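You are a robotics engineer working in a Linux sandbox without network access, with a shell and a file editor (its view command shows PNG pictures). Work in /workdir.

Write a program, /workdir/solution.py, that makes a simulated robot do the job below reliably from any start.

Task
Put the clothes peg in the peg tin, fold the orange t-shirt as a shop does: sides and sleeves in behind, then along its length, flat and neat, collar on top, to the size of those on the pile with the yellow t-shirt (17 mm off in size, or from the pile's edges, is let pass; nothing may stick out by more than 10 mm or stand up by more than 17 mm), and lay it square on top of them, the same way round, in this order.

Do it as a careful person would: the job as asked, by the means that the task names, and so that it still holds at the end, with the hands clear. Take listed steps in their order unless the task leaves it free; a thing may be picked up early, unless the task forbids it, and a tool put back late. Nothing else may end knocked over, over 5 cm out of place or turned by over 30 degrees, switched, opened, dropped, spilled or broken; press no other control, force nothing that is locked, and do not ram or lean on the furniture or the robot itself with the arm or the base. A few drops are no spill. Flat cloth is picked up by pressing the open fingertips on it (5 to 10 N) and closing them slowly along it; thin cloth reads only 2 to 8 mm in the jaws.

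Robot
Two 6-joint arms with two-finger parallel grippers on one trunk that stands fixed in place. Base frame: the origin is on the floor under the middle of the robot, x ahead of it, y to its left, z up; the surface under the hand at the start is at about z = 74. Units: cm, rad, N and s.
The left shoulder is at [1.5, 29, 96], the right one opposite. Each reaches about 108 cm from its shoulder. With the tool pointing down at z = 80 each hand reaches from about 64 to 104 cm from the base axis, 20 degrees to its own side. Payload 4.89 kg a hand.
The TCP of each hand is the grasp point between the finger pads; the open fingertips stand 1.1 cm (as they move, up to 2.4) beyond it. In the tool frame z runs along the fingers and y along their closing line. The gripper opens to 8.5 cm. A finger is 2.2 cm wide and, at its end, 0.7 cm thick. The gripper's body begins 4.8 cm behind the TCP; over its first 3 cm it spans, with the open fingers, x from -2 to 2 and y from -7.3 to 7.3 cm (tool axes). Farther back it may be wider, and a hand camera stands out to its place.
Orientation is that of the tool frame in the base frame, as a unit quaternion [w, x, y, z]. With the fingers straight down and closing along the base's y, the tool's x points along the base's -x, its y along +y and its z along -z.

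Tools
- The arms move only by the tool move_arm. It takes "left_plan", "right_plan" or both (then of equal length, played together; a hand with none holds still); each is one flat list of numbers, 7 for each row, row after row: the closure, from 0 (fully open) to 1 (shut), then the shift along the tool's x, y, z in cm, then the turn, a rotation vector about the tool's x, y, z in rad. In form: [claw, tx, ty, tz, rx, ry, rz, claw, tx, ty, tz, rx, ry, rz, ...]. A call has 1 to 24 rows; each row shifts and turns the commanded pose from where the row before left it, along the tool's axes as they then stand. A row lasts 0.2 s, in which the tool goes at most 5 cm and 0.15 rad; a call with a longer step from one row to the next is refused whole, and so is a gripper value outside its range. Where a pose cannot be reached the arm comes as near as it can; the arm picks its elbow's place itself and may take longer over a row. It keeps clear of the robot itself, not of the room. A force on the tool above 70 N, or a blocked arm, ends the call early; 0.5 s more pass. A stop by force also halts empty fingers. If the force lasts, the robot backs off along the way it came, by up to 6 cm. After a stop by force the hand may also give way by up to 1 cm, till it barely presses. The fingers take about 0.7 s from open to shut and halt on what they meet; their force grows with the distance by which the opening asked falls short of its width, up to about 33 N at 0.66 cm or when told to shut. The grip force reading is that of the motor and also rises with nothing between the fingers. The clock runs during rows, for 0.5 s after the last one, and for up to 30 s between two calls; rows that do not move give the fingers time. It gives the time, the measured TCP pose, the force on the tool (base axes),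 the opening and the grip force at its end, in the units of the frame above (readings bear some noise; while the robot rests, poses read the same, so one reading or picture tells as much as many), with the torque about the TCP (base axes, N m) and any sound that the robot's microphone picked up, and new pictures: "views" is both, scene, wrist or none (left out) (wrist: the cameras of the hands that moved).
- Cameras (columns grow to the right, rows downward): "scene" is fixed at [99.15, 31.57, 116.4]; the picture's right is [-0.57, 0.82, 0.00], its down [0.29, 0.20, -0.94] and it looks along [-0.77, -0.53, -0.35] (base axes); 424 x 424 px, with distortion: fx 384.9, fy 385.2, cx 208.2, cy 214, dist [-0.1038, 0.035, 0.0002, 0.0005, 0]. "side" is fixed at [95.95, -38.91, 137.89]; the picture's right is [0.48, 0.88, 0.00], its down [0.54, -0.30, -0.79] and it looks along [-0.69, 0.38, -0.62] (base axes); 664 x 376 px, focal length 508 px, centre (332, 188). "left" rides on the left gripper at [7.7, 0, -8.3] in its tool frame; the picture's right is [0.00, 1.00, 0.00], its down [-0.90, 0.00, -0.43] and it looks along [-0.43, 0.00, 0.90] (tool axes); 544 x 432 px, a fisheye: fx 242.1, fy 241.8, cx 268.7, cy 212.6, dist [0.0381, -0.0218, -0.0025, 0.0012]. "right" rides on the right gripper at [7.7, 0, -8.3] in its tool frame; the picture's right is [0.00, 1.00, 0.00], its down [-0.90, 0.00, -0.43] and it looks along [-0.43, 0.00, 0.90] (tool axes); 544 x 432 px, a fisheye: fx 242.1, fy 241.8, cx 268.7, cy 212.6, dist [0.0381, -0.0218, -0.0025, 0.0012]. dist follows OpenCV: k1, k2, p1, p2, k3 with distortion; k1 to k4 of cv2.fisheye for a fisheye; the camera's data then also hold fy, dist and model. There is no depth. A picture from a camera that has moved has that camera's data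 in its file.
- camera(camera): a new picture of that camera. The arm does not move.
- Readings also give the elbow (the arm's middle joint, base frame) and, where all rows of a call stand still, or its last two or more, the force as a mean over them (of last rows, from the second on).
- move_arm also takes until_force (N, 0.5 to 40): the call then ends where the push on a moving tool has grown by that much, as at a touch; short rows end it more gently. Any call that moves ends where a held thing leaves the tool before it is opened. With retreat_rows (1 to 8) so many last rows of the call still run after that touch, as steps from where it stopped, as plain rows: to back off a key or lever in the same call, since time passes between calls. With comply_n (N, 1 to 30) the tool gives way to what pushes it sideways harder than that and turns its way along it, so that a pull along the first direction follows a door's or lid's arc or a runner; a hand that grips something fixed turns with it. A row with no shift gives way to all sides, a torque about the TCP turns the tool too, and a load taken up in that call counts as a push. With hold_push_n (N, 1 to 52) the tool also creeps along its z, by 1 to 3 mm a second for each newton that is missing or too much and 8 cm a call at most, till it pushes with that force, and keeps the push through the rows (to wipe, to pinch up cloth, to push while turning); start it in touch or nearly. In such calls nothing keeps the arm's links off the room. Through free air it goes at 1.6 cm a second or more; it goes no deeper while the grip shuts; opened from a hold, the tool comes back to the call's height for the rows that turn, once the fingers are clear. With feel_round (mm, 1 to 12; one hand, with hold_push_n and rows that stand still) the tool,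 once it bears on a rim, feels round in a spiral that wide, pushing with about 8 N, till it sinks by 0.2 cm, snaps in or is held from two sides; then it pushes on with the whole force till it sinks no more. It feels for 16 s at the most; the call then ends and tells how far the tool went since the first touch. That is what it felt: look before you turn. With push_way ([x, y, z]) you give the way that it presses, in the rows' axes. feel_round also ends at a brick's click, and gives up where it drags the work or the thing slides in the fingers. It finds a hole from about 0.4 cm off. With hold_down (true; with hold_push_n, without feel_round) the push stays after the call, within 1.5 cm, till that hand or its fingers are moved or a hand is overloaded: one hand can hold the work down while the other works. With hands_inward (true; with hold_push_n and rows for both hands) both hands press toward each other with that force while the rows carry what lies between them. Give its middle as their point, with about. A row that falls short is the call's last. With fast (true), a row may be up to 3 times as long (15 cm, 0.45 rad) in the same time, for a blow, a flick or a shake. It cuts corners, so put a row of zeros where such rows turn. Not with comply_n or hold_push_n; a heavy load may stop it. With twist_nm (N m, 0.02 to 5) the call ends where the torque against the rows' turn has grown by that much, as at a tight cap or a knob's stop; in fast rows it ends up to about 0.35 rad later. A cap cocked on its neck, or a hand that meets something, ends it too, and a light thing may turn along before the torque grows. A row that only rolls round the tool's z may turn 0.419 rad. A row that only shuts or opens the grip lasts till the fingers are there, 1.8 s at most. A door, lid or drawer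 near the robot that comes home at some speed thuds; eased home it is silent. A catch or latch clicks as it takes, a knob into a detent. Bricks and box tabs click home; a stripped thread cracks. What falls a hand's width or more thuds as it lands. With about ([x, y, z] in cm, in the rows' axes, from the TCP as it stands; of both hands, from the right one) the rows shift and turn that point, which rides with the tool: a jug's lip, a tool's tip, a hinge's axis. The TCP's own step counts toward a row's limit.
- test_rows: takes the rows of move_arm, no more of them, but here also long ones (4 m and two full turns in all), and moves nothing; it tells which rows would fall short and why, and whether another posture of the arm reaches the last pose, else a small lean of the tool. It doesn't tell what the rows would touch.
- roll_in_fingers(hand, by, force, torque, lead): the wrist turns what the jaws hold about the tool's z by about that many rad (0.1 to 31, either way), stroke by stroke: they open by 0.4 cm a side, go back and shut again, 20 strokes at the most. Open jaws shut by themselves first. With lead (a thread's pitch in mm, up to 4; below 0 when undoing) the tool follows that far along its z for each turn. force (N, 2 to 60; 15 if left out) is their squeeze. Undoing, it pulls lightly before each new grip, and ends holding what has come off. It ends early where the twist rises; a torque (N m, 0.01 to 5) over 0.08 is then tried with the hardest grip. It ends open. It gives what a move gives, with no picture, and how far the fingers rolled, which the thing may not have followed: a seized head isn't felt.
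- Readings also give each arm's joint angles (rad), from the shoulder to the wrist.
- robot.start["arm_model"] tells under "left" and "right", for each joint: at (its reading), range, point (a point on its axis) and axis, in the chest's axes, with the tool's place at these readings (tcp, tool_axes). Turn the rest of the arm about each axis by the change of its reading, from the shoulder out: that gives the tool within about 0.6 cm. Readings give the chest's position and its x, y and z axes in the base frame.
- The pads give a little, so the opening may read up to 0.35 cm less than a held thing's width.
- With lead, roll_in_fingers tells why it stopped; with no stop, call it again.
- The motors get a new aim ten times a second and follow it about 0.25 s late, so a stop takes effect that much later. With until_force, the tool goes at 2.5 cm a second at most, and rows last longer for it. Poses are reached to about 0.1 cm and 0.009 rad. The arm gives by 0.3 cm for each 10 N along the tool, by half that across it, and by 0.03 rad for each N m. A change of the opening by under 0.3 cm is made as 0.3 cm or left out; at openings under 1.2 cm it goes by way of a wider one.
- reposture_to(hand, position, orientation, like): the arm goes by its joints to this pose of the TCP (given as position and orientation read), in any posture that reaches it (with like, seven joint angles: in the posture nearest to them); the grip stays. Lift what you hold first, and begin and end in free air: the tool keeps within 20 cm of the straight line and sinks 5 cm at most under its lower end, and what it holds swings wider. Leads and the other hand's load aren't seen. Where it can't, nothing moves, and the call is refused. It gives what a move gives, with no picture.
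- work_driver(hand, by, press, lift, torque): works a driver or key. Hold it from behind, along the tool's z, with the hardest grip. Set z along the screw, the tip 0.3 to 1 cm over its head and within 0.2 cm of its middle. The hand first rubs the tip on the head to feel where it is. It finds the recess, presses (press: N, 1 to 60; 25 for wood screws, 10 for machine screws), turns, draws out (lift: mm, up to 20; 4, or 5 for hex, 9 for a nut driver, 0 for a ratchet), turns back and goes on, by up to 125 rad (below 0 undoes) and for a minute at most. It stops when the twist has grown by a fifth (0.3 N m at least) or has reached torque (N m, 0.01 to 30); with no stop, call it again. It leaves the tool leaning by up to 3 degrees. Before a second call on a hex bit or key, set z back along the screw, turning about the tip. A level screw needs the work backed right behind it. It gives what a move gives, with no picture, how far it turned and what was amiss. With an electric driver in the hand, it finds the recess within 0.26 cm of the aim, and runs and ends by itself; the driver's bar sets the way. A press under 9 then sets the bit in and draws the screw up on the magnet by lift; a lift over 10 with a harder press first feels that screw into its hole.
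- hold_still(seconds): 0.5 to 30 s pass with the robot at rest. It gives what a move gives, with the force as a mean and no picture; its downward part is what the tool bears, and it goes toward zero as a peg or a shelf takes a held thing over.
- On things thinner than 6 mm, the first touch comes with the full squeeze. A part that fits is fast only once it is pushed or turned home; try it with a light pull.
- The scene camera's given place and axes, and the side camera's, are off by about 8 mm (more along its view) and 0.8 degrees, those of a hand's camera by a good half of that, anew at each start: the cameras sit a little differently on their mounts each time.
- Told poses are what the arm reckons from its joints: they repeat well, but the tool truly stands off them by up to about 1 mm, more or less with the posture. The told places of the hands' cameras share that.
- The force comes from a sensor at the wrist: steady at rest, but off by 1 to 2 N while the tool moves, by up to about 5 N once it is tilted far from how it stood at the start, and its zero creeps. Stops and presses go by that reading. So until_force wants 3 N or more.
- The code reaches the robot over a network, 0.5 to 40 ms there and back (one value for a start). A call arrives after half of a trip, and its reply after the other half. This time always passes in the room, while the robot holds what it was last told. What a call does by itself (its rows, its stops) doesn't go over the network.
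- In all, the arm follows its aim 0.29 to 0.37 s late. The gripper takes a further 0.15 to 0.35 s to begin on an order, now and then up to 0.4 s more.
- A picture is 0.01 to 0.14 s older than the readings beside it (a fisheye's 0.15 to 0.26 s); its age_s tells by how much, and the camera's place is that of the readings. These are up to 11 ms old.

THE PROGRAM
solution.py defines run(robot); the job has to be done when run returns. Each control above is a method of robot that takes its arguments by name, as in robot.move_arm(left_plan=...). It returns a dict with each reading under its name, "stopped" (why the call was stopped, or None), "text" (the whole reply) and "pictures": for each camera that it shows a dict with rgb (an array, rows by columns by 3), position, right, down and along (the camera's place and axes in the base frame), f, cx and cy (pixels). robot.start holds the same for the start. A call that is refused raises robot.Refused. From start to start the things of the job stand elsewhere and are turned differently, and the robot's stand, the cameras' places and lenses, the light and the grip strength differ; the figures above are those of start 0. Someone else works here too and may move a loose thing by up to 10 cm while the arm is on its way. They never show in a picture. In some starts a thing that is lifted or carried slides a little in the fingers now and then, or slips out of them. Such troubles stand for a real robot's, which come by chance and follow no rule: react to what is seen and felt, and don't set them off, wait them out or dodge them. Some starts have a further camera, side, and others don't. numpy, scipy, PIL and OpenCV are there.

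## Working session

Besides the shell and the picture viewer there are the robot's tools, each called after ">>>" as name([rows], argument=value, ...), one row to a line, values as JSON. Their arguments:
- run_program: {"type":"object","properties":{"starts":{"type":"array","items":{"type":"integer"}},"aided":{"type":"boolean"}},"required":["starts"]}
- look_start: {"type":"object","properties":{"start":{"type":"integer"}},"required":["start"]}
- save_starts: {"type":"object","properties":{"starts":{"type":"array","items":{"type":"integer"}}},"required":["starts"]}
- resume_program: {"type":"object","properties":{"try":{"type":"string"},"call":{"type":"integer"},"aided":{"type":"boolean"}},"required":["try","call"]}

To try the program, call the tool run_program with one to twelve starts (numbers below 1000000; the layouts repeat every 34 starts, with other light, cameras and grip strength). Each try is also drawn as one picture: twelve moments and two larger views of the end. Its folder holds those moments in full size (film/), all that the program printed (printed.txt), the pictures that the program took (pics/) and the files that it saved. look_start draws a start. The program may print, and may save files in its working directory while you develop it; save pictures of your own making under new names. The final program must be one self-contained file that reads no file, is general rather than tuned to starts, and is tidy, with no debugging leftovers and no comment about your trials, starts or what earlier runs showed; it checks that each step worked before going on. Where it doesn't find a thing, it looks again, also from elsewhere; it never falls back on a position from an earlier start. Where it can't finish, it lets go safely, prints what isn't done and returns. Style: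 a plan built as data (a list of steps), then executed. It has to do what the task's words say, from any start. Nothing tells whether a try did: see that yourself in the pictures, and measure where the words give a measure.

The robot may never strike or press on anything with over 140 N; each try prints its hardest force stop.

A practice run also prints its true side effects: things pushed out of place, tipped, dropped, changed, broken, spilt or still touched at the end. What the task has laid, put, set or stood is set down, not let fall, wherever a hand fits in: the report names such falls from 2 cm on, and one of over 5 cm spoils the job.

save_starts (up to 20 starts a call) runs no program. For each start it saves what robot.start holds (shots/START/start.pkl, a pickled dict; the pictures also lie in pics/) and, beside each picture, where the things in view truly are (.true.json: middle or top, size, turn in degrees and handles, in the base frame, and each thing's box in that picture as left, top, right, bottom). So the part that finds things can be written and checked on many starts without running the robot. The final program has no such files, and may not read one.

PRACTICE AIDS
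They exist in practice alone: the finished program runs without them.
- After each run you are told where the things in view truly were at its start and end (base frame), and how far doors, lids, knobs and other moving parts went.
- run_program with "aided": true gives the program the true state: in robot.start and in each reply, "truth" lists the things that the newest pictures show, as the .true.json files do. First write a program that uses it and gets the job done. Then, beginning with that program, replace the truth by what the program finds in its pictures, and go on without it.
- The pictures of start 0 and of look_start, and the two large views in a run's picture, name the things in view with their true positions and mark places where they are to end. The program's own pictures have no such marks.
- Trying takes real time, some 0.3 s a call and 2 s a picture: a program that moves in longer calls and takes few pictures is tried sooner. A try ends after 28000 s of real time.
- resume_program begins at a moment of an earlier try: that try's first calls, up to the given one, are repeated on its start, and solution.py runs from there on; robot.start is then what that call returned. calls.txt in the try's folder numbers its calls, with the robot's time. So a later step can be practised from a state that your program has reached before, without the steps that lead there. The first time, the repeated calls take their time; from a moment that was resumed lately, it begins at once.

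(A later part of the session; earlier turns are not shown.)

```bash
cd /workdir; cat dev/core.py dev/devlib.py
```

```text
import cv2
import numpy as np
from scipy import ndimage, optimize
from scipy.spatial.transform import Rotation

# ---------------------------------------------------------------- the robot

HANDS = ("left", "right")
SIDE = {"left": 1, "right": -1}
SHOULDER = {"left": np.array([6.0, 42.0, 96.0]), "right": np.array([6.0, -42.0, 96.0])}
UPPER_ARM, FOREARM, WRIST_OFFSET, WRIST_LINK, HAND_LENGTH = 42.5, 39.2, 13.4, 10.0, 24.2
FINGER_TIP = 2.4        # how far the nearly shut fingertips stand beyond the TCP
FULL_OPENING = 8.5
ROW_SHIFT, ROW_TURN, ROW_ROLL, ROWS_PER_CALL = 4.8, 0.145, 0.41, 24
UP = np.array([0.0, 0.0, 1.0])


class Trouble(Exception):
    """A step did not work out."""


def unit(v):
    v = np.asarray(v, float)
    return v / (np.linalg.norm(v) + 1e-12)


def heading(degrees):
    return np.array([np.cos(np.radians(degrees)), np.sin(np.radians(degrees))])


def bearing(v):
    return np.degrees(np.arctan2(v[1], v[0]))


def across(v):
    """The level vector turned a quarter to the left."""
    return np.array([-v[1], v[0]])


def wrap(degrees):
    return (degrees + 180.0) % 360.0 - 180.0


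def at(xy, z):
    return np.array([xy[0], xy[1], z], float)


def turned(rotvec):
    return cv2.Rodrigues(np.asarray(rotvec, float))[0]


def leaned(axes, degrees, toward):
    """The tool's axes with the fingers swung toward a level direction."""
    return turned(np.radians(degrees) * np.array([toward[1], -toward[0], 0.0])) @ axes


def pointing_down(yaw):
    """Tool axes with the fingers down; at yaw 0 they close along y and the camera is on the robot's side."""
    return turned(np.radians(yaw) * UP) @ np.diag([-1.0, 1.0, -1.0])


def posture(hand, tip, axes):
    """Spare reach (cm), wrist roll (degrees) and the wrist's points for a fingertip pose."""
    wrist = tip - (HAND_LENGTH + FINGER_TIP) * axes[:, 2]
    d = wrist - SHOULDER[hand]
    pan = np.arctan2(d[1], d[0]) + SIDE[hand] * np.arcsin(min(1.0, WRIST_OFFSET / np.hypot(d[0], d[1])))
    out = np.array([np.cos(pan), np.sin(pan), 0.0])
    normal = np.array([-out[1], out[0], 0.0])
    z = axes[:, 2]
    link = unit([-z[2] * normal[1], z[2] * normal[0], z[0] * normal[1] - z[1] * normal[0]])
    inner = wrist - WRIST_LINK * link
    spare = UPPER_ARM + FOREARM - np.hypot((inner - SHOULDER[hand]) @ out, inner[2] - SHOULDER[hand][2])
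    roll = np.degrees(np.arctan2(-link @ axes[:, 1], -link @ axes[:, 0]))
    return spare, roll, (wrist, inner, inner + SIDE[hand] * WRIST_OFFSET * normal)


def within_reach(hand, tip, axes, spare=1.2):
    """The axes leaned outward as little as it takes to reach, and that lean; None if no lean will do."""
    outward = unit((tip - SHOULDER[hand])[:2])
    for lean in range(0, 76, 3):
        tried = leaned(axes, lean, outward)
        if posture(hand, tip, tried)[0] >= spare:
            return tried, lean
    return None, None


class Arms:
    """Moves the fingertips of one or both hands through points of the base frame."""

    def __init__(self, robot):
        self.robot = robot
        self.reading = robot.start
        self.aim = {h: self.measured(h) for h in HANDS}
        self.opening = {h: self.width(h) if self.width(h) > 1.4 else 0.0 for h in HANDS}

    def measured(self, hand):
        w, x, y, z = self.reading[hand + "_orientation"]
        axes = Rotation.from_quat([x, y, z, w]).as_matrix()
        return np.array(self.reading[hand + "_position"]) + FINGER_TIP * axes[:, 2], axes

    def tip(self, hand):
        return self.aim[hand][0].copy()

    def axes(self, hand):
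        return self.aim[hand][1].copy()

    def width(self, hand):
        return self.reading[hand + "_gripper_width"]

    def force(self, hand):
        return np.array(self.reading.get(hand + "_mean force", self.reading[hand + "_force"]))

    def move(self, paths, step=ROW_SHIFT, rest=0, **options):
        """paths: for each hand a list of (tip, axes, opening), played together; None keeps a value.

        Returns whether the whole of it ran."""
        states = {h: [(*self.aim[h], self.opening[h])] for h in paths}
        for points in zip(*paths.values()):
            legs = {}
            for hand, point in zip(paths, points):
                start = states[hand][-1]
                goal = [old if new is None else new for old, new in zip(start, tuple(point) + (None, None))]
                legs[hand] = (start, goal, Rotation.from_matrix(start[1].T @ goal[1]).as_rotvec())
            count = max(int(np.ceil(max((np.linalg.norm(b[0] - a[0]) + FINGER_TIP * np.linalg.norm(turn[:2])) / step,
                                        np.linalg.norm(turn) / ROW_TURN, 1))) for a, b, turn in legs.values())
            for hand, (a, b, turn) in legs.items():
                for s in np.arange(1, count + 1) / count:
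                    states[hand].append((a[0] + s * (b[0] - a[0]), a[1] @ turned(s * turn), a[2] + s * (b[2] - a[2])))
        for hand in paths:
            states[hand] += [states[hand][-1]] * rest
        return self.play(states, **options)

    def play(self, states, **options):
        total = len(next(iter(states.values()))) - 1
        for first in range(0, total, ROWS_PER_CALL):
            plans = {}
            for hand, chain in states.items():
                part = chain[first:first + ROWS_PER_CALL + 1]
                plans[hand + "_plan"] = [float(v) for a, b in zip(part, part[1:]) for v in self.row(a, b)]
                self.aim[hand], self.opening[hand] = part[-1][:2], part[-1][2]
            self.reading = self.robot.move_arm(**plans, **options)
            if self.reading["stopped"] or "out of reach" in self.reading["text"]:
                self.aim.update({h: self.measured(h) for h in states})
                return False
        return True

    @staticmethod
    def row(a, b):
        shift = (b[0] - FINGER_TIP * b[1][:, 2]) - (a[0] - FINGER_TIP * a[1][:, 2])
        closure = np.clip(1 - b[2] / FULL_OPENING, 0, 1)
        return [closure, *(a[1].T @ shift), *Rotation.from_matrix(a[1].T @ b[1]).as_rotvec()]

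    def picture(self, camera):
        return self.robot.camera(camera=camera)["pictures"][camera]
import os, pickle, time
LOG=open('log.txt','a',buffering=1)
def log(*a): print(*a,file=LOG)
def variant(tag):
    os.makedirs('/tmp/var',exist_ok=True)
    for i in range(99):
        try: os.mkdir(f'/tmp/var/{tag}{i}'); return i
        except FileExistsError: pass
def r1(x): return np.round(np.asarray(x,float),2).tolist()
class Spy:
    def __init__(s,r): s.r=r; s.start=r.start; s.Refused=r.Refused; s.n=0; s.last=r.start; s.truth={}; s.note(r.start); s.k=0; s.tag=''
    def note(s,r):
        for t in r.get('truth') or []:
            if 'centre' in t: s.truth[t['name']]=t
        if 'left_position' in r: s.last=r
    def __getattr__(s,name):
        def f(**kw):
            r=getattr(s.r,name)(**kw); s.note(r)
            if name!='test_rows': s.n+=1
            for l in r['text'].split('\n'):
                if not l.startswith(('clock','left_','right_','chest','left joints','right joints','pictures')) and name!='camera': log('TXT',s.n,l[:260])
            if name=='camera':
                p=dict(r['pictures'][kw['camera']]); s.k+=1; f=f"p{s.k:02d}_{s.tag}_{kw['camera'][0]}"
                p['truth']=dict(s.truth); p['reading']={k:v for k,v in s.last.items() if k not in('pictures','text','truth','arm_model')}
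                pickle.dump(p,open(f+'.pkl','wb'))
            return r
        return f
    def show(s,tag,arms=None):
        r=s.last;t=s.truth.get('orange t-shirt')
        log(f'[{s.n}]',tag,'t',r['clock'],*[f"| {h[0]} {r[h+'_position']} F{r[h+'_force']} w{r[h+'_gripper_width']} g{r[h+'_grasp_force']}"+(f" e{r1(arms.measured(h)[0]-arms.tip(h))}" if arms else '') for h in HANDS])
        if t: log('      ',t['own_corners'],'neck',t['neck'],'top',t['top_z'],'open',t['lies_open'])
```

```bash
cd /workdir; cat dev/e4.py; cat dev/geo.py dev/tops.py dev/mo.py dev/link.sh
```

```text
ZT=74.0
def reach(h,tip,R):
    r=within_reach(h,np.asarray(tip,float),R)[0]
    if r is None: log('UNREACH',h,tip); return R
    return r
def W(h,xy,z,R,o=None): return (at(xy,z),reach(h,at(xy,z),R),o)
def yaw_for(h,xy,closing,prefer):
    c=[wrap(bearing(closing)+s) for s in(90,-90)]
    return min(c,key=lambda y:abs(wrap(y-prefer)))
def tilt_pinch(h,xy,R):
    d=-R[:2,0]
    for t in range(0,50,3):
        for s in(1,-1):
            r=leaned(R,t*s,d)
            if posture(h,at(xy,78),r)[0]>1: return r
    log('UNREACH pinch',h,xy);return R
def pinch(A,S,spots,w=2.5,F=5.,layers=1):
    """spots: hand -> (anchor xy, outward dir, axes). The anchored finger stays; the other sweeps in."""
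    pre={};dn={};cl={}
    for h,(p,d,R) in spots.items():
        t=np.arccos(-R[2,2]);z=ZT+.2*layers+1.1*np.sin(t)-(0.1 if w<3 else 0.25)
        low=-R[:2,0]*np.sign(-R[2,0])*1.1 if t>.05 else np.zeros(2)
        c=p+d*w/2+low*min(1,t/.3)*.5
        pre[h]=[(at(c,z+5),R,w),(at(c,z+1.0),R,w)];dn[h]=(c,z)
    A.move(pre,rest=1);f0={h:A.force(h)[2] for h in spots}
    A.move({h:[(at(c,z-.1),)] for h,(c,z) in dn.items()},step=.6,rest=1)
    for k in range(4):
        f={h:A.force(h)[2]-f0[h] for h in spots};log('   press',{h:(round(f[h],1),round(A.tip(h)[2],2)) for h in f})
        if all(abs(v-F)<2 for v in f.values()): break
        A.move({h:[(A.tip(h)+UP*np.clip((f[h]-F)/35,-.25,.4),)] for h in spots},rest=1)
    for h,(p,d,R) in spots.items():
        q=A.tip(h);dz=0.06 if w<3 else .2
        cl[h]=[(q+at(-d*(w-.3)/2*s,dz*s),None,w*(1-s)) for s in(.25,.5,.75,1)]
    A.move(cl,rest=2);S.show('pinched',A)
def release(A,S,hands,w=2.5,away=None):
    A.move({h:[(None,None,w)] for h in hands})
    A.move({h:[(A.tip(h)+(away[h] if away else 0),),(A.tip(h)+(away[h] if away else 0)+UP*7,)] for h in hands})
def look(A,S,tag,xy=(62,-32),z=108):
    A.move({'left':[W('left',(52,8),100,pointing_down(-20),2.5)],'right':[(at(xy,z),leaned(pointing_down(0),-10,[1,0]),8.5)]},rest=1)
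    S.tag=tag;A.picture('right');S.show('look '+tag,A)
def T(S):
    t=S.truth['orange t-shirt'];return np.array(t['own_corners'])[:,:2],np.array(t['neck'])[:2]
def calib(A,S):
    S.tag='cal'
    for (yl,xl,zl,tl),(yr,xr,zr,tr) in [((0,(62,14),108,-10),(0,(60,-28),108,-10)),((-80,(70,2),95,-20),(-80,(58,-42),100,-20)),((-150,(62,6),100,-10),(-150,(58,-36),104,-5)),((-40,(76,6),90,-20),(-40,(62,-30),92,-20)),((40,(72,14),96,-10),(70,(58,-24),102,-15))]:
        A.move({'left':[W('left',xl,zl,leaned(pointing_down(yl),tl,heading(yl)))],'right':[W('right',xr,zr,leaned(pointing_down(yr),tr,heading(yr)))]},rest=2)
        A.picture('left');A.picture('right');S.show('cal',A)
def peg(A,S):
    t=S.truth['clothes peg'];p=np.array(t['centre'][:2]);y=(t['yaw']+90)%180-90;R=pointing_down(y);q=np.array(S.truth['peg tin']['centre'][:2])
    A.move({'left':[(at(p,90),R,4.),(at(p,79),),(at(p,74.3),)],'right':[(at((58,-40),100),pointing_down(-30),4.3),(None,),(None,)]})
    A.move({'left':[(None,None,0.)]});S.show('peg',A)
    A.move({'left':[(at(p,82),),(at(q,82),pointing_down(0)),(at(q,76),),(at(q,74.85),)]},rest=1)
    A.move({'left':[(None,None,3.5)]});A.move({'left':[(at(q,84),),(at(q,100),pointing_down(-45))]})
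def pair(A,mid,dirn,half,z,Rs,tilt=0,toward=(1,0)):
    return {h:W(h,np.asarray(mid)+SIDE[h]*half*np.asarray(dirn),z,leaned(Rs[h],tilt,toward)) for h in HANDS}
def chain(*ws): return {h:[w[h] for w in ws] for h in ws[0]}
def spread(A,S):
    t=S.truth['orange t-shirt'];oc=np.array(t['own_corners'])[:,:2];ang=bearing(oc[2]-oc[0])+26
    g=oc[2]+across(heading(ang))*.5;R=pointing_down(ang-30);d=-R[:2,1]
    pinch(A,S,{'right':(g-d*2.1,d,R)},4.2,layers=2)
    R=pointing_down(-90);x=52
    A.move({'right':[(at(g,98),),W('right',(x,-14),124,R)]},rest=3)
    A.move({'right':[W('right',(x,-14),117,R),W('right',(x,-57),77.5,R)],'left':[W('left',(54,8),100,pointing_down(-45)),W('left',(x+3,-8),104,leaned(R,-10,[0,-1]),8.5)]},rest=1)
    S.tag='line';A.picture('left');S.show('line',A)
    oc,n=T(S);d=np.array([1.,0])
    pinch(A,S,{'left':(oc[3]+[0,-1]-d*2.1,d,R)},4.2)
    Rs={h:R for h in HANDS};Y=(0,1)
    A.move(chain({'left':W('left',oc[3],96,R),'right':W('right',(x,-48),96,R)},pair(A,(45,-32),Y,19.5,111,Rs)),rest=2)
    A.move(chain(pair(A,(39,-32),Y,19.5,110,Rs),pair(A,(39,-32),Y,19.5,102,Rs),pair(A,(71,-32),Y,19.5,75.5,Rs)))
    release(A,S,HANDS,4.2);look(A,S,'cufflay')
def hemlay(A,S,V):
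    oc,n=T(S);a,b=(oc[0],oc[1]) if oc[0][1]>oc[1][1] else (oc[1],oc[0])
    v=unit(a-b);u=-across(v);c={'left':a,'right':b};sp={};Rs={}
    for h in HANDS:
        if V['mode']=='x':
            Rs[h]=pointing_down(bearing(u)-90*SIDE[h]);sp[h]=(c[h]+u*V['b']-SIDE[h]*v*1.3,-u,Rs[h])
        else:
            Rs[h]=pointing_down(bearing(u));sp[h]=(c[h]+u*V['b']-SIDE[h]*v*2.2,SIDE[h]*v,leaned(Rs[h],V.get('t0',0),u))
    pinch(A,S,sp,V['w'])
    half=np.linalg.norm((A.tip('left')-A.tip('right'))[:2])/2;m=(A.tip('left')+A.tip('right'))[:2]/2;Y=(0,1)
    A.move(chain(pair(A,m+u*4,v,half,82,Rs)));S.tag='hemheld';A.picture('left');S.show('held',A)
    Rs={h:pointing_down(-90*SIDE[h] if V['mode']=='x' else 0) for h in HANDS}
    A.move(chain(pair(A,(52,-32),Y,half,105,Rs),pair(A,(42,-32),Y,half,119,Rs),pair(A,(38,-32),Y,half,119,Rs)),rest=2)
    t1=V.get('t1',0)
    A.move(chain(pair(A,(38,-32),Y,half,113,Rs),pair(A,(74,-32),Y,half,80,Rs),pair(A,(80,-32),Y,half,74+V['zr'],Rs,-t1)),rest=1);S.show('down',A)
    release(A,S,HANDS,V['wr'],{h:np.array([V['out'],0,0.]) for h in HANDS});look(A,S,'hemlay')
def flaps(A,S,V):
    oc,n=T(S);hem=(oc[0]+oc[1])/2;u=unit(n-hem);v=across(u);HW=9.0
    def fold(c,out,side,h):
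        s=(c-n)@v*side;p=c-out*V['b2'];d=(p-n)@v*side-HW;q=p-side*v*(2*d-.6)
        R0=pointing_down(yaw_for(h,p,out,0 if abs(wrap(bearing(out)))>45 else -90));R=tilt_pinch(h,p,R0)
        pinch(A,S,{h:(p,out,R)},V['w'])
        R1=pointing_down(yaw_for(h,q,out-2*(out@v)*v,bearing(-R0[:2,0])))
        pts=[]
        for k,a in enumerate(np.radians([30,60,90,120,150])):
            pts.append(W(h,(p+q)/2+(p-q)/2*np.cos(a),74.6+.7*d*np.sin(a),R0 if k<2 else R1))
        pts.append(W(h,q,74.2+V['zr'],leaned(R1,V.get('t2',0),side*v)))
        A.move({h:pts},step=3,rest=1);release(A,S,[h],V['wr'],{h:at(-side*v*V['out'],0)})
    for side in(1,-1):
        oc,_=T(S);cuff=max(oc[2:],key=lambda c:(c-n)@v*side);corner=max(oc[:2],key=lambda c:(c-n)@v*side)
        cd=unit(-u*7.8-side*v*3);co=unit(side*v*7.8-u*3)
        fold(cuff+cd*V['cuff'],co,side,'right')
        if side==1: look(A,S,'sleeve')
        oc,_=T(S);corner=max(oc[:2],key=lambda c:(c-n)@v*side)
        fold(corner+u*1.5,side*v,side,'right')
        look(A,S,'flap')
    return n,u,v
def hemfold(A,S,V,n,u,v):
    oc,_=T(S);s=np.mean([(c-n)@u for c in oc[:2]]);vl=v*np.sign(v[1]);sp={};Rs={}
    for h in HANDS:
        Rs[h]=leaned(pointing_down(bearing(-u)-90*SIDE[h]),15,-SIDE[h]*vl);sp[h]=(n+u*(s+V['b2'])+SIDE[h]*vl*6.5,-u,Rs[h])
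    pinch(A,S,sp,V['w'],layers=2)
    m=(A.tip('left')+A.tip('right'))[:2]/2;half=np.linalg.norm((A.tip('left')-A.tip('right'))[:2])/2
    q=n+u*(0.5-V['b2']);d=np.linalg.norm(q-m)/2
    A.move(chain(*[pair(A,(m+q)/2+(m-q)/2*np.cos(a),vl,half,75+.6*d*np.sin(a),Rs) for a in np.radians([30,60,90,120,150])],pair(A,q,vl,half,74.4+V['zr'],Rs,V.get('t2',0),-u)),step=3.5,rest=1);S.show('hemfold',A)
    release(A,S,HANDS,V['wr'],{h:at(u*V['out'],0) for h in HANDS});look(A,S,'stack',(56,-32),100)
    oc,_=T(S);s2=np.mean([(c-n)@u for c in oc[:2]])
    return n+u*((s+s2)/2+.3)
def transfer(A,S,V,f,u,v):
    t=S.truth['folded yellow t-shirt'];g=heading(t['yaw']+90);c=np.array(t['centre'][:2])-g*1;vl=v*np.sign(v[1]);b=V['b3']
    hs=HANDS if V['two'] else ['right'];sp={};Rs={};half=6.5 if V['two'] else 0
    for h in hs:
        Rs[h]=leaned(pointing_down(bearing(-u)-90*SIDE[h]),15*V['two'],-SIDE[h]*vl);sp[h]=(f+u*b+SIDE[h]*vl*half,-u,Rs[h])
    pinch(A,S,sp,b+1.5,layers=3)
    if V['two']: half=np.linalg.norm((A.tip('left')-A.tip('right'))[:2])/2
    def P(m,d,z,tilt):
        return {h:W(h,m+SIDE[h]*across(d)*half,z,leaned(leaned(pointing_down(bearing(d)-90*SIDE[h]),15*V['two'],-SIDE[h]*across(d)),tilt,d)) for h in hs}
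    A.move(chain(P(f+u*4,-u,81,0),P(f+u*12,-u,92,0),P(f+u*14,-u,102,0)),step=3);S.tag='carry';A.picture('scene');A.picture('side');S.show('carry',A)
    A.move(chain(P(c+g*12,g,102,20)),step=3,rest=2);A.picture('scene');S.show('over',A)
    A.move(chain(P(c+g*12,g,97.5,20),P(c+g*0,g,86,35),P(c-g*(11-b),g,79.3,50)),step=2.5,rest=1);S.show('laid',A)
    release(A,S,hs,2.5,{h:at(-g*3,1) for h in hs})
    A.move({'left':[W('left',c+[-8,6],100,pointing_down(0),8.5)],'right':[W('right',(55,-30),100,pointing_down(0))]},rest=1);S.tag='end';A.picture('left');A.picture('scene');S.show('end',A);log(S.truth['orange t-shirt'])
VAR=[dict(mode='x',b=1.0,w=2.5,zr=.8,wr=2.5,out=0,b2=1.0,cuff=1.5,b3=2,two=1),
dict(mode='x',b=1.5,w=2.5,zr=.8,wr=2.5,out=0,b2=1.5,cuff=1.5,b3=2,two=0),
dict(mode='x',b=2.2,w=2.5,zr=.8,wr=2.5,out=0,b2=2.2,cuff=1.5,b3=3,two=1),
dict(mode='x',b=3.0,w=3.5,zr=.8,wr=3.5,out=0,b2=3.0,cuff=1.5,b3=3,two=0),
dict(mode='x',b=1.5,w=2.5,zr=.5,wr=2.5,out=4,b2=1.5,cuff=4,b3=1.5,two=1),
dict(mode='x',b=2.2,w=2.5,zr=.5,wr=2.5,out=4,b2=2.2,cuff=4,b3=1.5,two=0),
dict(mode='x',b=1.5,w=2.5,zr=2.,wr=4,out=0,b2=1.5,cuff=4,b3=2.5,two=1),
dict(mode='x',b=2.2,w=2.5,zr=2.,wr=4,out=0,b2=2.2,cuff=4,b3=2.5,two=0),
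dict(mode='x',b=2.2,w=1.8,zr=.8,wr=4,out=2,b2=2.2,cuff=1.5,b3=4,two=1,t2=40),
dict(mode='y',b=0.0,w=2.5,zr=.8,wr=2.5,out=0,b2=1.5,cuff=1.5,b3=4,two=0,t2=40),
dict(mode='y',b=0.3,w=2.5,zr=1.2,wr=2.5,out=2,b2=1.5,cuff=1.5,b3=2,two=1,t0=30,t2=-30),
dict(mode='x',b=1.5,w=2.5,zr=.8,wr=2.5,out=2,b2=1.5,cuff=4,b3=2,two=0,t2=40)]
def run(robot):
    k=variant('e4');V=VAR[k];log('variant',k,V,time.time());print('variant',k)
    S=Spy(robot);A=Arms(S)
    if k%3==0: calib(A,S)
    peg(A,S);log(time.time());spread(A,S);hemlay(A,S,V);n,u,v=flaps(A,S,V);f=hemfold(A,S,V,n,u,v);transfer(A,S,V,f,u,v);log(time.time())
import numpy as np, cv2, json, glob, pickle
def project(cam,P):
    P=np.asarray(P,float)-np.asarray(cam['position'])
    x=P@np.asarray(cam['right']);y=P@np.asarray(cam['down']);z=P@np.asarray(cam['along'])
    fx=cam['f'];fy=cam.get('fy',fx)
    if cam.get('model')=='fisheye':
        r=np.hypot(x,y)+1e-9;t=np.arctan2(r,z);k=cam['dist'];t2=t*t
        d=t*(1+t2*(k[0]+t2*(k[1]+t2*(k[2]+t2*k[3]))))
        u,v=x/r*d,y/r*d
    else:
        u,v=x/z,y/z
        if 'dist' in cam:
            k1,k2,p1,p2,k3=cam['dist'];r2=u*u+v*v;g=1+r2*(k1+r2*(k2+r2*k3))
            u,v=u*g+2*p1*u*v+p2*(r2+2*u*u),v*g+p1*(r2+2*v*v)+2*p2*u*v
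    return np.stack([cam['cx']+fx*u,cam['cy']+fy*v],-1)
def ortho(cam,x0,x1,y0,y1,z,s=10):
    # top view: up = +x, left = +y
    xs=x1-(np.arange(round((x1-x0)*s))+.5)/s; ys=y1-(np.arange(round((y1-y0)*s))+.5)/s
    X,Y=np.meshgrid(xs,ys,indexing='ij')
    uv=project(cam,np.stack([X,Y,X*0+z],-1)).astype(np.float32)
    return cv2.remap(cam['rgb'],uv[...,0],uv[...,1],cv2.INTER_CUBIC)
def truth(s):
    T={}
    for f in glob.glob(f'/workdir/shots/{s}/pics/*.true.json'):
        for t in json.load(open(f))['things']:
            if 'centre' in t: T[t['name']]=t
    return T
def start(s): return pickle.load(open(f'/workdir/shots/{s}/start.pkl','rb'))
def load(f):
    c=json.load(open(f.replace('.png','.json')));c['rgb']=cv2.imread(f)[:,:,::-1].copy();return c
def grid(im,x0,x1,y0,y1,s,d=5):
    im=im[:,:,::-1].copy()
    for x in range(int(np.ceil(x0/d)*d),int(x1),d):
        r=int((x1-x)*s);cv2.line(im,(0,r),(8,r),(255,0,0));cv2.putText(im,str(x),(10,r+4),0,.4,(255,0,0))
        for y in range(int(np.ceil(y0/d)*d),int(y1),d): cv2.circle(im,(int((y1-y)*s),r),1,(255,0,0),-1)
    for y in range(int(np.ceil(y0/d)*d),int(y1),d):
        c=int((y1-y)*s);cv2.line(im,(c,0),(c,8),(255,0,0));cv2.putText(im,str(y),(c-10,20),0,.4,(255,0,0))
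    return im
def og(cam,x0,x1,y0,y1,z,s): return grid(ortho(cam,x0,x1,y0,y1,z,s),x0,x1,y0,y1,s)
import sys;sys.path.insert(0,'/workdir/dev')
from geo import *
# tops.py cols scale x0 x1 y0 y1 z files
c=int(sys.argv[1]);s,x0,x1,y0,y1,z=map(float,sys.argv[2:8]);out=[]
for f in sys.argv[8:]:
    im=grid(ortho(pickle.load(open(f,'rb')),x0,x1,y0,y1,z,s),x0,x1,y0,y1,s,10)
    t='/'.join(f.split('/')[-2:])[:-4]
    cv2.putText(im,t,(3,im.shape[0]-6),0,.5,(0,0,0),3);cv2.putText(im,t,(3,im.shape[0]-6),0,.5,(255,255,255),1);out.append(im)
while len(out)%c: out.append(out[0]*0)
cv2.imwrite('/workdir/dev/m.jpg',np.vstack([np.hstack(out[i:i+c]) for i in range(0,len(out),c)]),[1,88])
import sys,cv2,numpy as np
# usage: mo.py cols scale files...
c=int(sys.argv[1]);s=float(sys.argv[2]);ims=[cv2.imread(f) for f in sys.argv[3:]]
H=max(i.shape[0] for i in ims);W=max(i.shape[1] for i in ims)
out=[]
for i,f in zip(ims,sys.argv[3:]):
    o=np.zeros((H,W,3),np.uint8);o[:i.shape[0],:i.shape[1]]=i
    o=cv2.resize(o,None,fx=s,fy=s,interpolation=cv2.INTER_CUBIC if s>1 else cv2.INTER_AREA)
    q=f.split('/');t=' '.join(x.replace('.png','').replace('.jpg','') for x in q if x not in('pics','runs','..','','workdir'))[-34:]
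    cv2.putText(o,t,(3,12),0,.42,(0,0,0),3);cv2.putText(o,t,(3,12),0,.42,(255,255,255),1);out.append(o)
while len(out)%c: out.append(out[0]*0)
cv2.imwrite('/workdir/dev/m.jpg',np.vstack([np.hstack(out[i:i+c]) for i in range(0,len(out),c)]),[1,88])
rm -rf /tmp/v; mkdir -p /tmp/v; for d in /workdir/runs/$1*; do v=$(head -1 $d/log.txt | cut -d' ' -f2); ln -sfn $d /tmp/v/$(printf %02d $v); done
```

```bash
cd /workdir; ls /tmp/v; ls /tmp/v/02/; cut -c1-260 /tmp/v/02/log.txt | tail -n 75
```

```text
00
01
02
03
04
05
06
07
08
09
10
11
calls.txt
film
film.png
log.txt
p01_line_l.pkl
p02_cufflay_r.pkl
p03_hemheld_l.pkl
p04_hemlay_r.pkl
p05_sleeve_r.pkl
p06_flap_r.pkl
p07_flap_r.pkl
p08_stack_r.pkl
p09_carry_s.pkl
p10_carry_s.pkl
p11_carry_s.pkl
p12_end_l.pkl
p13_end_s.pkl
pics
printed.txt
solution.py
[2] peg t 4.3 | l [47.58, -8.57, 76.65] F[0.0, 0.0, 0.4] w1.6 g37.0 e[-0.03, -0.07, -0.05] | r [58.01, -40.03, 102.38] F[-0.5, -0.8, 0.2] w4.37 g0.1 e[0.01, -0.04, -0.02]
       [[46.0, -22.1, 74.1], [53.0, -20.0, 74.1], [60.3, -29.0, 74.1], [47.0, -13.6, 74.1]] neck [62.4, -21.0, 74.5] top 85.1 open 0.2
1798397791.418046
   press {'right': (np.float64(2.1), np.float64(74.05))}
   press {'right': (np.float64(3.0), np.float64(73.97))}
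   press {'right': (np.float64(5.3), np.float64(73.91))}
[10] pinched t 18.6 | l [45.85, 9.21, 102.37] F[0.0, -0.1, 0.1] w3.47 g0.0 e[-0.03, 0.01, -0.03] | r [61.29, -26.83, 76.68] F[0.6, 0.6, 4.1] w0.39 g36.8 e[0.03, -0.01, 0.17]
       [[46.0, -22.1, 74.1], [53.0, -20.0, 74.1], [61.1, -26.7, 74.8], [47.0, -13.6, 74.1]] neck [62.5, -21.0, 74.5] top 85.1 open 0.19
[13] line t 26.4 | l [54.91, -8.46, 106.3] F[0.5, 0.7, 0.1] w8.5 g0.1 e[-0.09, -0.04, -0.06] | r [51.96, -57.06, 79.9] F[-0.1, -0.3, 0.5] w0.39 g37.2 e[-0.04, -0.06, 0.0]
       [[42.6, -14.0, 74.3], [50.7, -33.9, 74.1], [51.9, -56.7, 78.1], [58.0, -14.5, 74.4]] neck [45.7, -34.9, 74.2] top 79.8 open 0.42
   press {'left': (np.float64(3.4), np.float64(73.85))}
[16] pinched t 31.9 | l [56.07, -15.55, 76.55] F[0.2, -0.2, 3.0] w0.43 g36.8 e[0.03, -0.05, 0.1] | r [51.99, -57.04, 79.89] F[-0.3, -0.3, 0.4] w0.39 g36.9 e[-0.01, -0.04, -0.01]
       [[42.6, -14.0, 74.3], [50.7, -33.9, 74.1], [52.0, -56.7, 78.1], [56.1, -14.7, 75.2]] neck [45.7, -34.9, 74.2] top 79.8 open 0.4
[22] look cufflay t 44.1 | l [52.0, 7.96, 102.42] F[0.1, 0.2, -0.2] w2.65 g0.1 e[0.01, -0.04, 0.02] | r [62.41, -32.02, 110.37] F[-0.3, -0.6, -0.7] w8.46 g0.2 e[-0.0, -0.02, 0.01]
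       [[42.0, -16.0, 74.4], [41.8, -47.7, 74.2], [70.1, -52.6, 75.7], [71.7, -11.3, 75.9]] neck [59.2, -31.7, 74.7] top 77.6 open 0.67
   press {'left': (np.float64(3.2), np.float64(74.0)), 'right': (np.float64(5.7), np.float64(74.0))}
[25] pinched t 50.6 | l [43.98, -17.39, 76.57] F[-1.0, -0.3, 1.9] w0.23 g35.3 e[-0.05, -0.08, 0.11] | r [43.86, -46.51, 76.62] F[-1.1, 0.2, 5.4] w0.23 g35.4 e[0.01, -0.1, 0.16]
       [[44.0, -16.5, 74.9], [43.8, -47.4, 74.8], [70.1, -52.7, 75.7], [71.5, -11.1, 75.7]] neck [59.2, -31.7, 74.7] top 77.7 open 0.65
[27] held t 51.7 | l [48.03, -17.39, 84.48] F[0.2, -0.3, -0.1] w0.23 g36.1 e[-0.0, -0.05, 0.08] | r [47.9, -46.49, 84.4] F[-0.1, 0.2, -0.3] w0.23 g35.9 e[0.05, -0.05, 0.0]
       [[48.1, -16.5, 82.8], [47.9, -47.4, 82.6], [70.1, -52.7, 75.7], [71.5, -11.1, 75.7]] neck [59.2, -31.7, 74.7] top 83.6 open 0.58
[29] down t 58.9 | l [79.66, -17.28, 77.24] F[-0.1, -0.3, 0.1] w0.23 g35.7 e[-0.06, -0.07, 0.07] | r [79.97, -46.57, 77.3] F[-0.8, -0.5, 1.0] w0.23 g35.1 e[-0.03, -0.02, 0.1]
       [[79.9, -16.6, 75.6], [79.9, -47.5, 75.5], [49.3, -54.9, 75.5], [49.8, -10.4, 75.5]] neck [39.9, -32.3, 74.3] top 76.7 open 0.93
[33] look hemlay t 64.7 | l [51.93, 7.97, 102.39] F[0.4, -0.2, 0.1] w2.57 g0.0 e[-0.06, -0.02, -0.01] | r [62.35, -32.06, 110.39] F[0.0, -0.8, 0.4] w8.5 g0.1 e[-0.07, -0.05, 0.03]
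       [[81.9, -16.6, 75.1], [81.0, -47.3, 75.2], [49.3, -54.9, 75.5], [49.8, -10.4, 75.5]] neck [39.9, -32.3, 74.2] top 76.7 open 0.98
   press {'right': (np.float64(6.8), np.float64(74.0))}
[36] pinched t 70.6 | l [51.97, 7.95, 102.41] F[0.3, 0.0, 0.5] w2.57 g0.1 e[-0.02, -0.04, 0.01] | r [50.07, -52.6, 76.67] F[-0.2, -2.2, 5.0] w0.39 g13.0 e[0.12, -0.16, 0.21]
       [[81.9, -16.6, 75.1], [81.0, -47.3, 75.2], [48.6, -53.4, 74.4], [49.8, -10.4, 75.5]] neck [39.9, -32.4, 74.3] top 76.4 open 0.97
[41] look sleeve t 79.5 | l [51.97, 7.95, 102.41] F[0.0, -0.1, 0.1] w2.57 g0.1 e[-0.02, -0.04, 0.01] | r [62.31, -32.1, 110.46] F[0.2, 0.0, -0.1] w8.5 g0.0 e[-0.1, -0.1, 0.1]
       [[82.0, -16.7, 75.1], [80.5, -40.9, 75.4], [48.3, -31.1, 76.3], [49.8, -10.4, 75.5]] neck [39.8, -32.2, 74.2] top 77.6 open 0.75
   press {'right': (np.float64(7.2), np.float64(74.0))}
   press {'right': (np.float64(7.1), np.float64(74.06))}
   press {'right': (np.float64(7.3), np.float64(74.12))}
   press {'right': (np.float64(5.9), np.float64(74.19))}
[47] pinched t 88.7 | l [51.93, 7.96, 102.43] F[0.2, 0.0, 0.1] w2.57 g0.2 e[-0.06, -0.03, 0.03] | r [79.09, -39.02, 76.98] F[-0.6, -2.0, 6.4] w0.43 g37.1 e[0.12, -0.18, 0.33]
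       [[82.0, -16.7, 75.1], [80.5, -39.0, 74.4], [48.5, -31.1, 76.3], [49.8, -10.4, 75.5]] neck [39.8, -32.2, 74.2] top 77.6 open 0.75
[52] look flap t 96.0 | l [51.95, 7.95, 102.41] F[0.4, -0.5, 0.0] w2.57 g0.2 e[-0.04, -0.04, 0.01] | r [62.33, -32.12, 110.38] F[0.1, -0.4, -0.4] w8.5 g0.0 e[-0.07, -0.12, 0.01]
       [[84.4, -20.3, 75.0], [80.3, -43.6, 75.1], [50.0, -31.8, 76.3], [52.7, -10.8, 75.6]] neck [40.8, -32.2, 74.2] top 77.6 open 0.78
   press {'right': (np.float64(5.8), np.float64(74.0))}
[55] pinched t 101.9 | l [51.94, 7.95, 102.42] F[0.3, -0.3, 0.2] w2.57 g0.1 e[-0.05, -0.04, 0.02] | r [53.46, -13.3, 76.73] F[-0.7, 0.6, 7.2] w0.23 g37.3 e[0.08, -0.05, 0.27]
       [[84.4, -20.3, 75.0], [80.3, -43.6, 75.1], [50.0, -31.8, 76.3], [51.9, -12.7, 75.2]] neck [40.8, -32.2, 74.2] top 77.6 open 0.77
   press {'right': (np.float64(4.8), np.float64(74.0))}
[61] pinched t 114.4 | l [51.93, 7.96, 102.42] F[0.1, 0.2, 0.3] w2.57 g0.1 e[-0.06, -0.03, 0.02] | r [82.78, -27.83, 76.81] F[-0.2, 1.8, 5.5] w0.2 g17.3 e[0.07, 0.04, 0.35]
       [[84.3, -28.1, 74.3], [80.3, -43.4, 75.1], [49.9, -32.8, 75.8], [51.9, -32.8, 77.4]] neck [40.8, -32.3, 74.2] top 77.9 open 0.58
[66] look flap t 121.6 | l [51.95, 7.94, 102.42] F[0.3, -0.2, 0.4] w2.57 g0.1 e[-0.04, -0.05, 0.02] | r [62.29, -32.06, 110.39] F[0.7, -0.2, 0.2] w8.5 g0.0 e[-0.11, -0.06, 0.02]
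       [[84.5, -16.3, 74.8], [84.6, -33.2, 75.1], [52.6, -31.9, 75.8], [54.6, -31.4, 77.4]] neck [43.7, -33.7, 74.2] top 77.9 open 0.57
TXT 67 left hand out of reach, approached as far as the arm can: row 11 (row 11: joint 3 at its end (1 is at the shoulder); short by 3.3 cm and 0.07 rad)
TXT 68 left hand out of reach, approached as far as the arm can: row 2 (row 2: joint 3 at its end (1 is at the shoulder); short by 0.7 cm and 0.0 rad)
   press {'left': (np.float64(0.6), np.float64(82.13)), 'right': (np.float64(0.4), np.float64(81.23))}
   press {'left': (np.float64(0.3), np.float64(82.0)), 'right': (np.float64(0.4), np.float64(81.1))}
   press {'left': (np.float64(0.2), np.float64(81.87)), 'right': (np.float64(0.7), np.float64(80.97))}
   press {'left': (np.float64(0.0), np.float64(81.73)), 'right': (np.float64(0.4), np.float64(80.85))}
[73] pinched t 132.1 | l [77.72, -20.55, 84.0] F[-0.5, -0.6, 0.2] w0.0 g28.0 e[-0.0, -0.02, 0.02] | r [81.02, -38.13, 83.07] F[-1.4, -0.2, -0.5] w0.0 g29.9 e[-0.01, 0.06, -0.04]
       [[84.5, -16.3, 74.8], [84.6, -33.2, 75.1], [52.6, -31.9, 75.8], [54.6, -31.4, 77.4]] neck [43.7, -33.7, 74.2] top 77.9 open 0.57
[74] hemfold t 136.2 | l [41.57, -23.04, 77.36] F[-0.2, -0.6, 0.0] w0.0 g28.4 e[0.06, 0.2, -0.16] | r [41.64, -41.13, 77.55] F[-0.9, -0.4, -0.2] w0.0 g29.3 e[-0.03, 0.22, 0.03]
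       [[84.5, -16.3, 74.8], [84.6, -33.2, 75.1], [52.6, -31.9, 75.8], [54.6, -31.4, 77.4]] neck [43.7, -33.7, 74.2] top 77.9 open 0.57
[78] look stack t 142.2 | l [52.0, 8.08, 102.37] F[0.0, -0.8, 0.0] w2.5 g0.1 e[0.01, 0.09, -0.03] | r [56.37, -31.82, 102.39] F[0.3, -0.7, -0.1] w8.5 g0.1 e[-0.04, 0.17, 0.03]
       [[84.5, -16.3, 74.8], [84.6, -33.2, 75.1], [52.6, -31.9, 75.8], [54.6, -31.4, 77.4]] neck [43.7, -33.7, 74.2] top 77.9 open 0.58
TXT 79 left hand out of reach, approached as far as the arm can: row 11 (row 11: joint 3 at its end (1 is at the shoulder); short by 3.3 cm and 0.07 rad)
TXT 80 left hand out of reach, approached as far as the arm can: row 2 (row 2: joint 3 at its end (1 is at the shoulder); short by 0.7 cm and 0.0 rad)
   press {'left': (np.float64(0.1), np.float64(82.06)), 'right': (np.float64(-0.2), np.float64(80.58))}
   press {'left': (np.float64(0.6), np.float64(81.92)), 'right': (np.float64(-0.4), np.float64(80.44))}
   press {'left': (np.float64(0.2), np.float64(81.8)), 'right': (np.float64(-0.4), np.float64(80.28))}
   press {'left': (np.float64(-0.1), np.float64(81.66)), 'right': (np.float64(-0.4), np.float64(80.13))}
[85] pinched t 152.8 | l [76.77, -20.49, 84.07] F[-0.1, -0.6, 0.0] w0.0 g27.3 e[-0.01, -0.04, 0.02] | r [79.45, -38.0, 82.52] F[-0.9, -0.6, -0.3] w0.0 g26.5 e[0.08, -0.03, 0.01]
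       [[84.5, -16.3, 74.8], [84.6, -33.2, 75.1], [52.6, -31.9, 75.8], [54.6, -31.4, 77.4]] neck [43.7, -33.7, 74.2] top 77.9 open 0.58
[88] carry t 155.7 | l [70.08, -22.97, 104.35] F[-0.5, -0.3, -0.5] w0.0 g27.7 e[-0.07, 0.06, 0.06] | r [70.46, -41.03, 104.31] F[-1.0, -0.1, -0.7] w0.0 g26.5 e[0.07, -0.05, -0.01]
       [[84.5, -16.3, 74.8], [84.6, -33.2, 75.1], [52.6, -31.9, 75.8], [54.6, -31.4, 77.4]] neck [43.7, -33.7, 74.2] top 77.9 open 0.58
[90] over t 160.1 | l [82.08, 15.95, 104.11] F[-0.2, -0.1, 0.2] w0.0 g27.9 e[-0.01, 0.02, -0.06] | r [89.47, -0.44, 104.22] F[-1.1, 0.0, -1.2] w0.0 g27.0 e[0.11, -0.02, 0.05]
       [[84.5, -16.3, 74.8], [84.6, -33.2, 75.1], [52.6, -31.9, 75.8], [54.6, -31.4, 77.4]] neck [43.7, -33.7, 74.2] top 77.9 open 0.58
[91] laid t 163.8 | l [62.97, 7.34, 80.77] F[1.0, -0.2, -0.6] w0.0 g27.3 e[0.04, -0.05, -0.02] | r [70.23, -8.93, 80.87] F[-2.4, 0.3, -1.8] w0.0 g26.4 e[0.05, 0.01, 0.08]
       [[84.5, -16.3, 74.8], [84.6, -33.2, 75.1], [52.6, -31.9, 75.8], [54.6, -31.4, 77.4]] neck [43.7, -33.7, 74.2] top 77.9 open 0.58
[96] end t 170.7 | l [67.46, 9.19, 102.4] F[-0.3, 0.0, -0.2] w8.5 g0.0 e[-0.03, -0.01, 0.0] | r [55.1, -30.02, 102.46] F[-0.5, -0.3, 0.1] w2.5 g0.1 e[0.09, -0.02, 0.06]
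       [[84.5, -16.3, 74.8], [84.6, -33.2, 75.1], [52.6, -31.9, 75.8], [54.6, -31.4, 77.4]] neck [43.7, -33.7, 74.2] top 77.9 open 0.58
{'name': 'orange t-shirt', 'centre': [63.6, -29.6, 74.8], 'corners': [[43.8, -25.0, 75.5], [43.4, -39.2, 74.2], [87.6, -35.2, 74.7], [84.0, -13.6, 74.2]], 'top_z': 77.9, 'own_corners': [[84.5, -16.3, 74.8], [84.6, -33.2, 75.1], [52.6, -31.9, 75.8], [54.6, -31.
1798398649.5732362
```

```bash
cd /workdir; python3 dev/tops.py 4 6 32 92 -62 -2 74.3 /tmp/v/02/p*hemlay_r.pkl /tmp/v/02/p*sleeve_r.pkl /tmp/v/02/p*flap_r.pkl /tmp/v/11/p*hemlay_r.pkl /tmp/v/11/p*sleeve_r.pkl /tmp/v/11/p*flap_r.pkl /tmp/v/00/p*hemlay_r.pkl /tmp/v/00/p*sleeve_r.pkl /tmp/v/00/p*flap_r.pkl /tmp/v/05/p*hemlay_r.pkl /tmp/v/05/p*sleeve_r.pkl /tmp/v/05/p*flap_r.pkl
```

```text
(no output)
```

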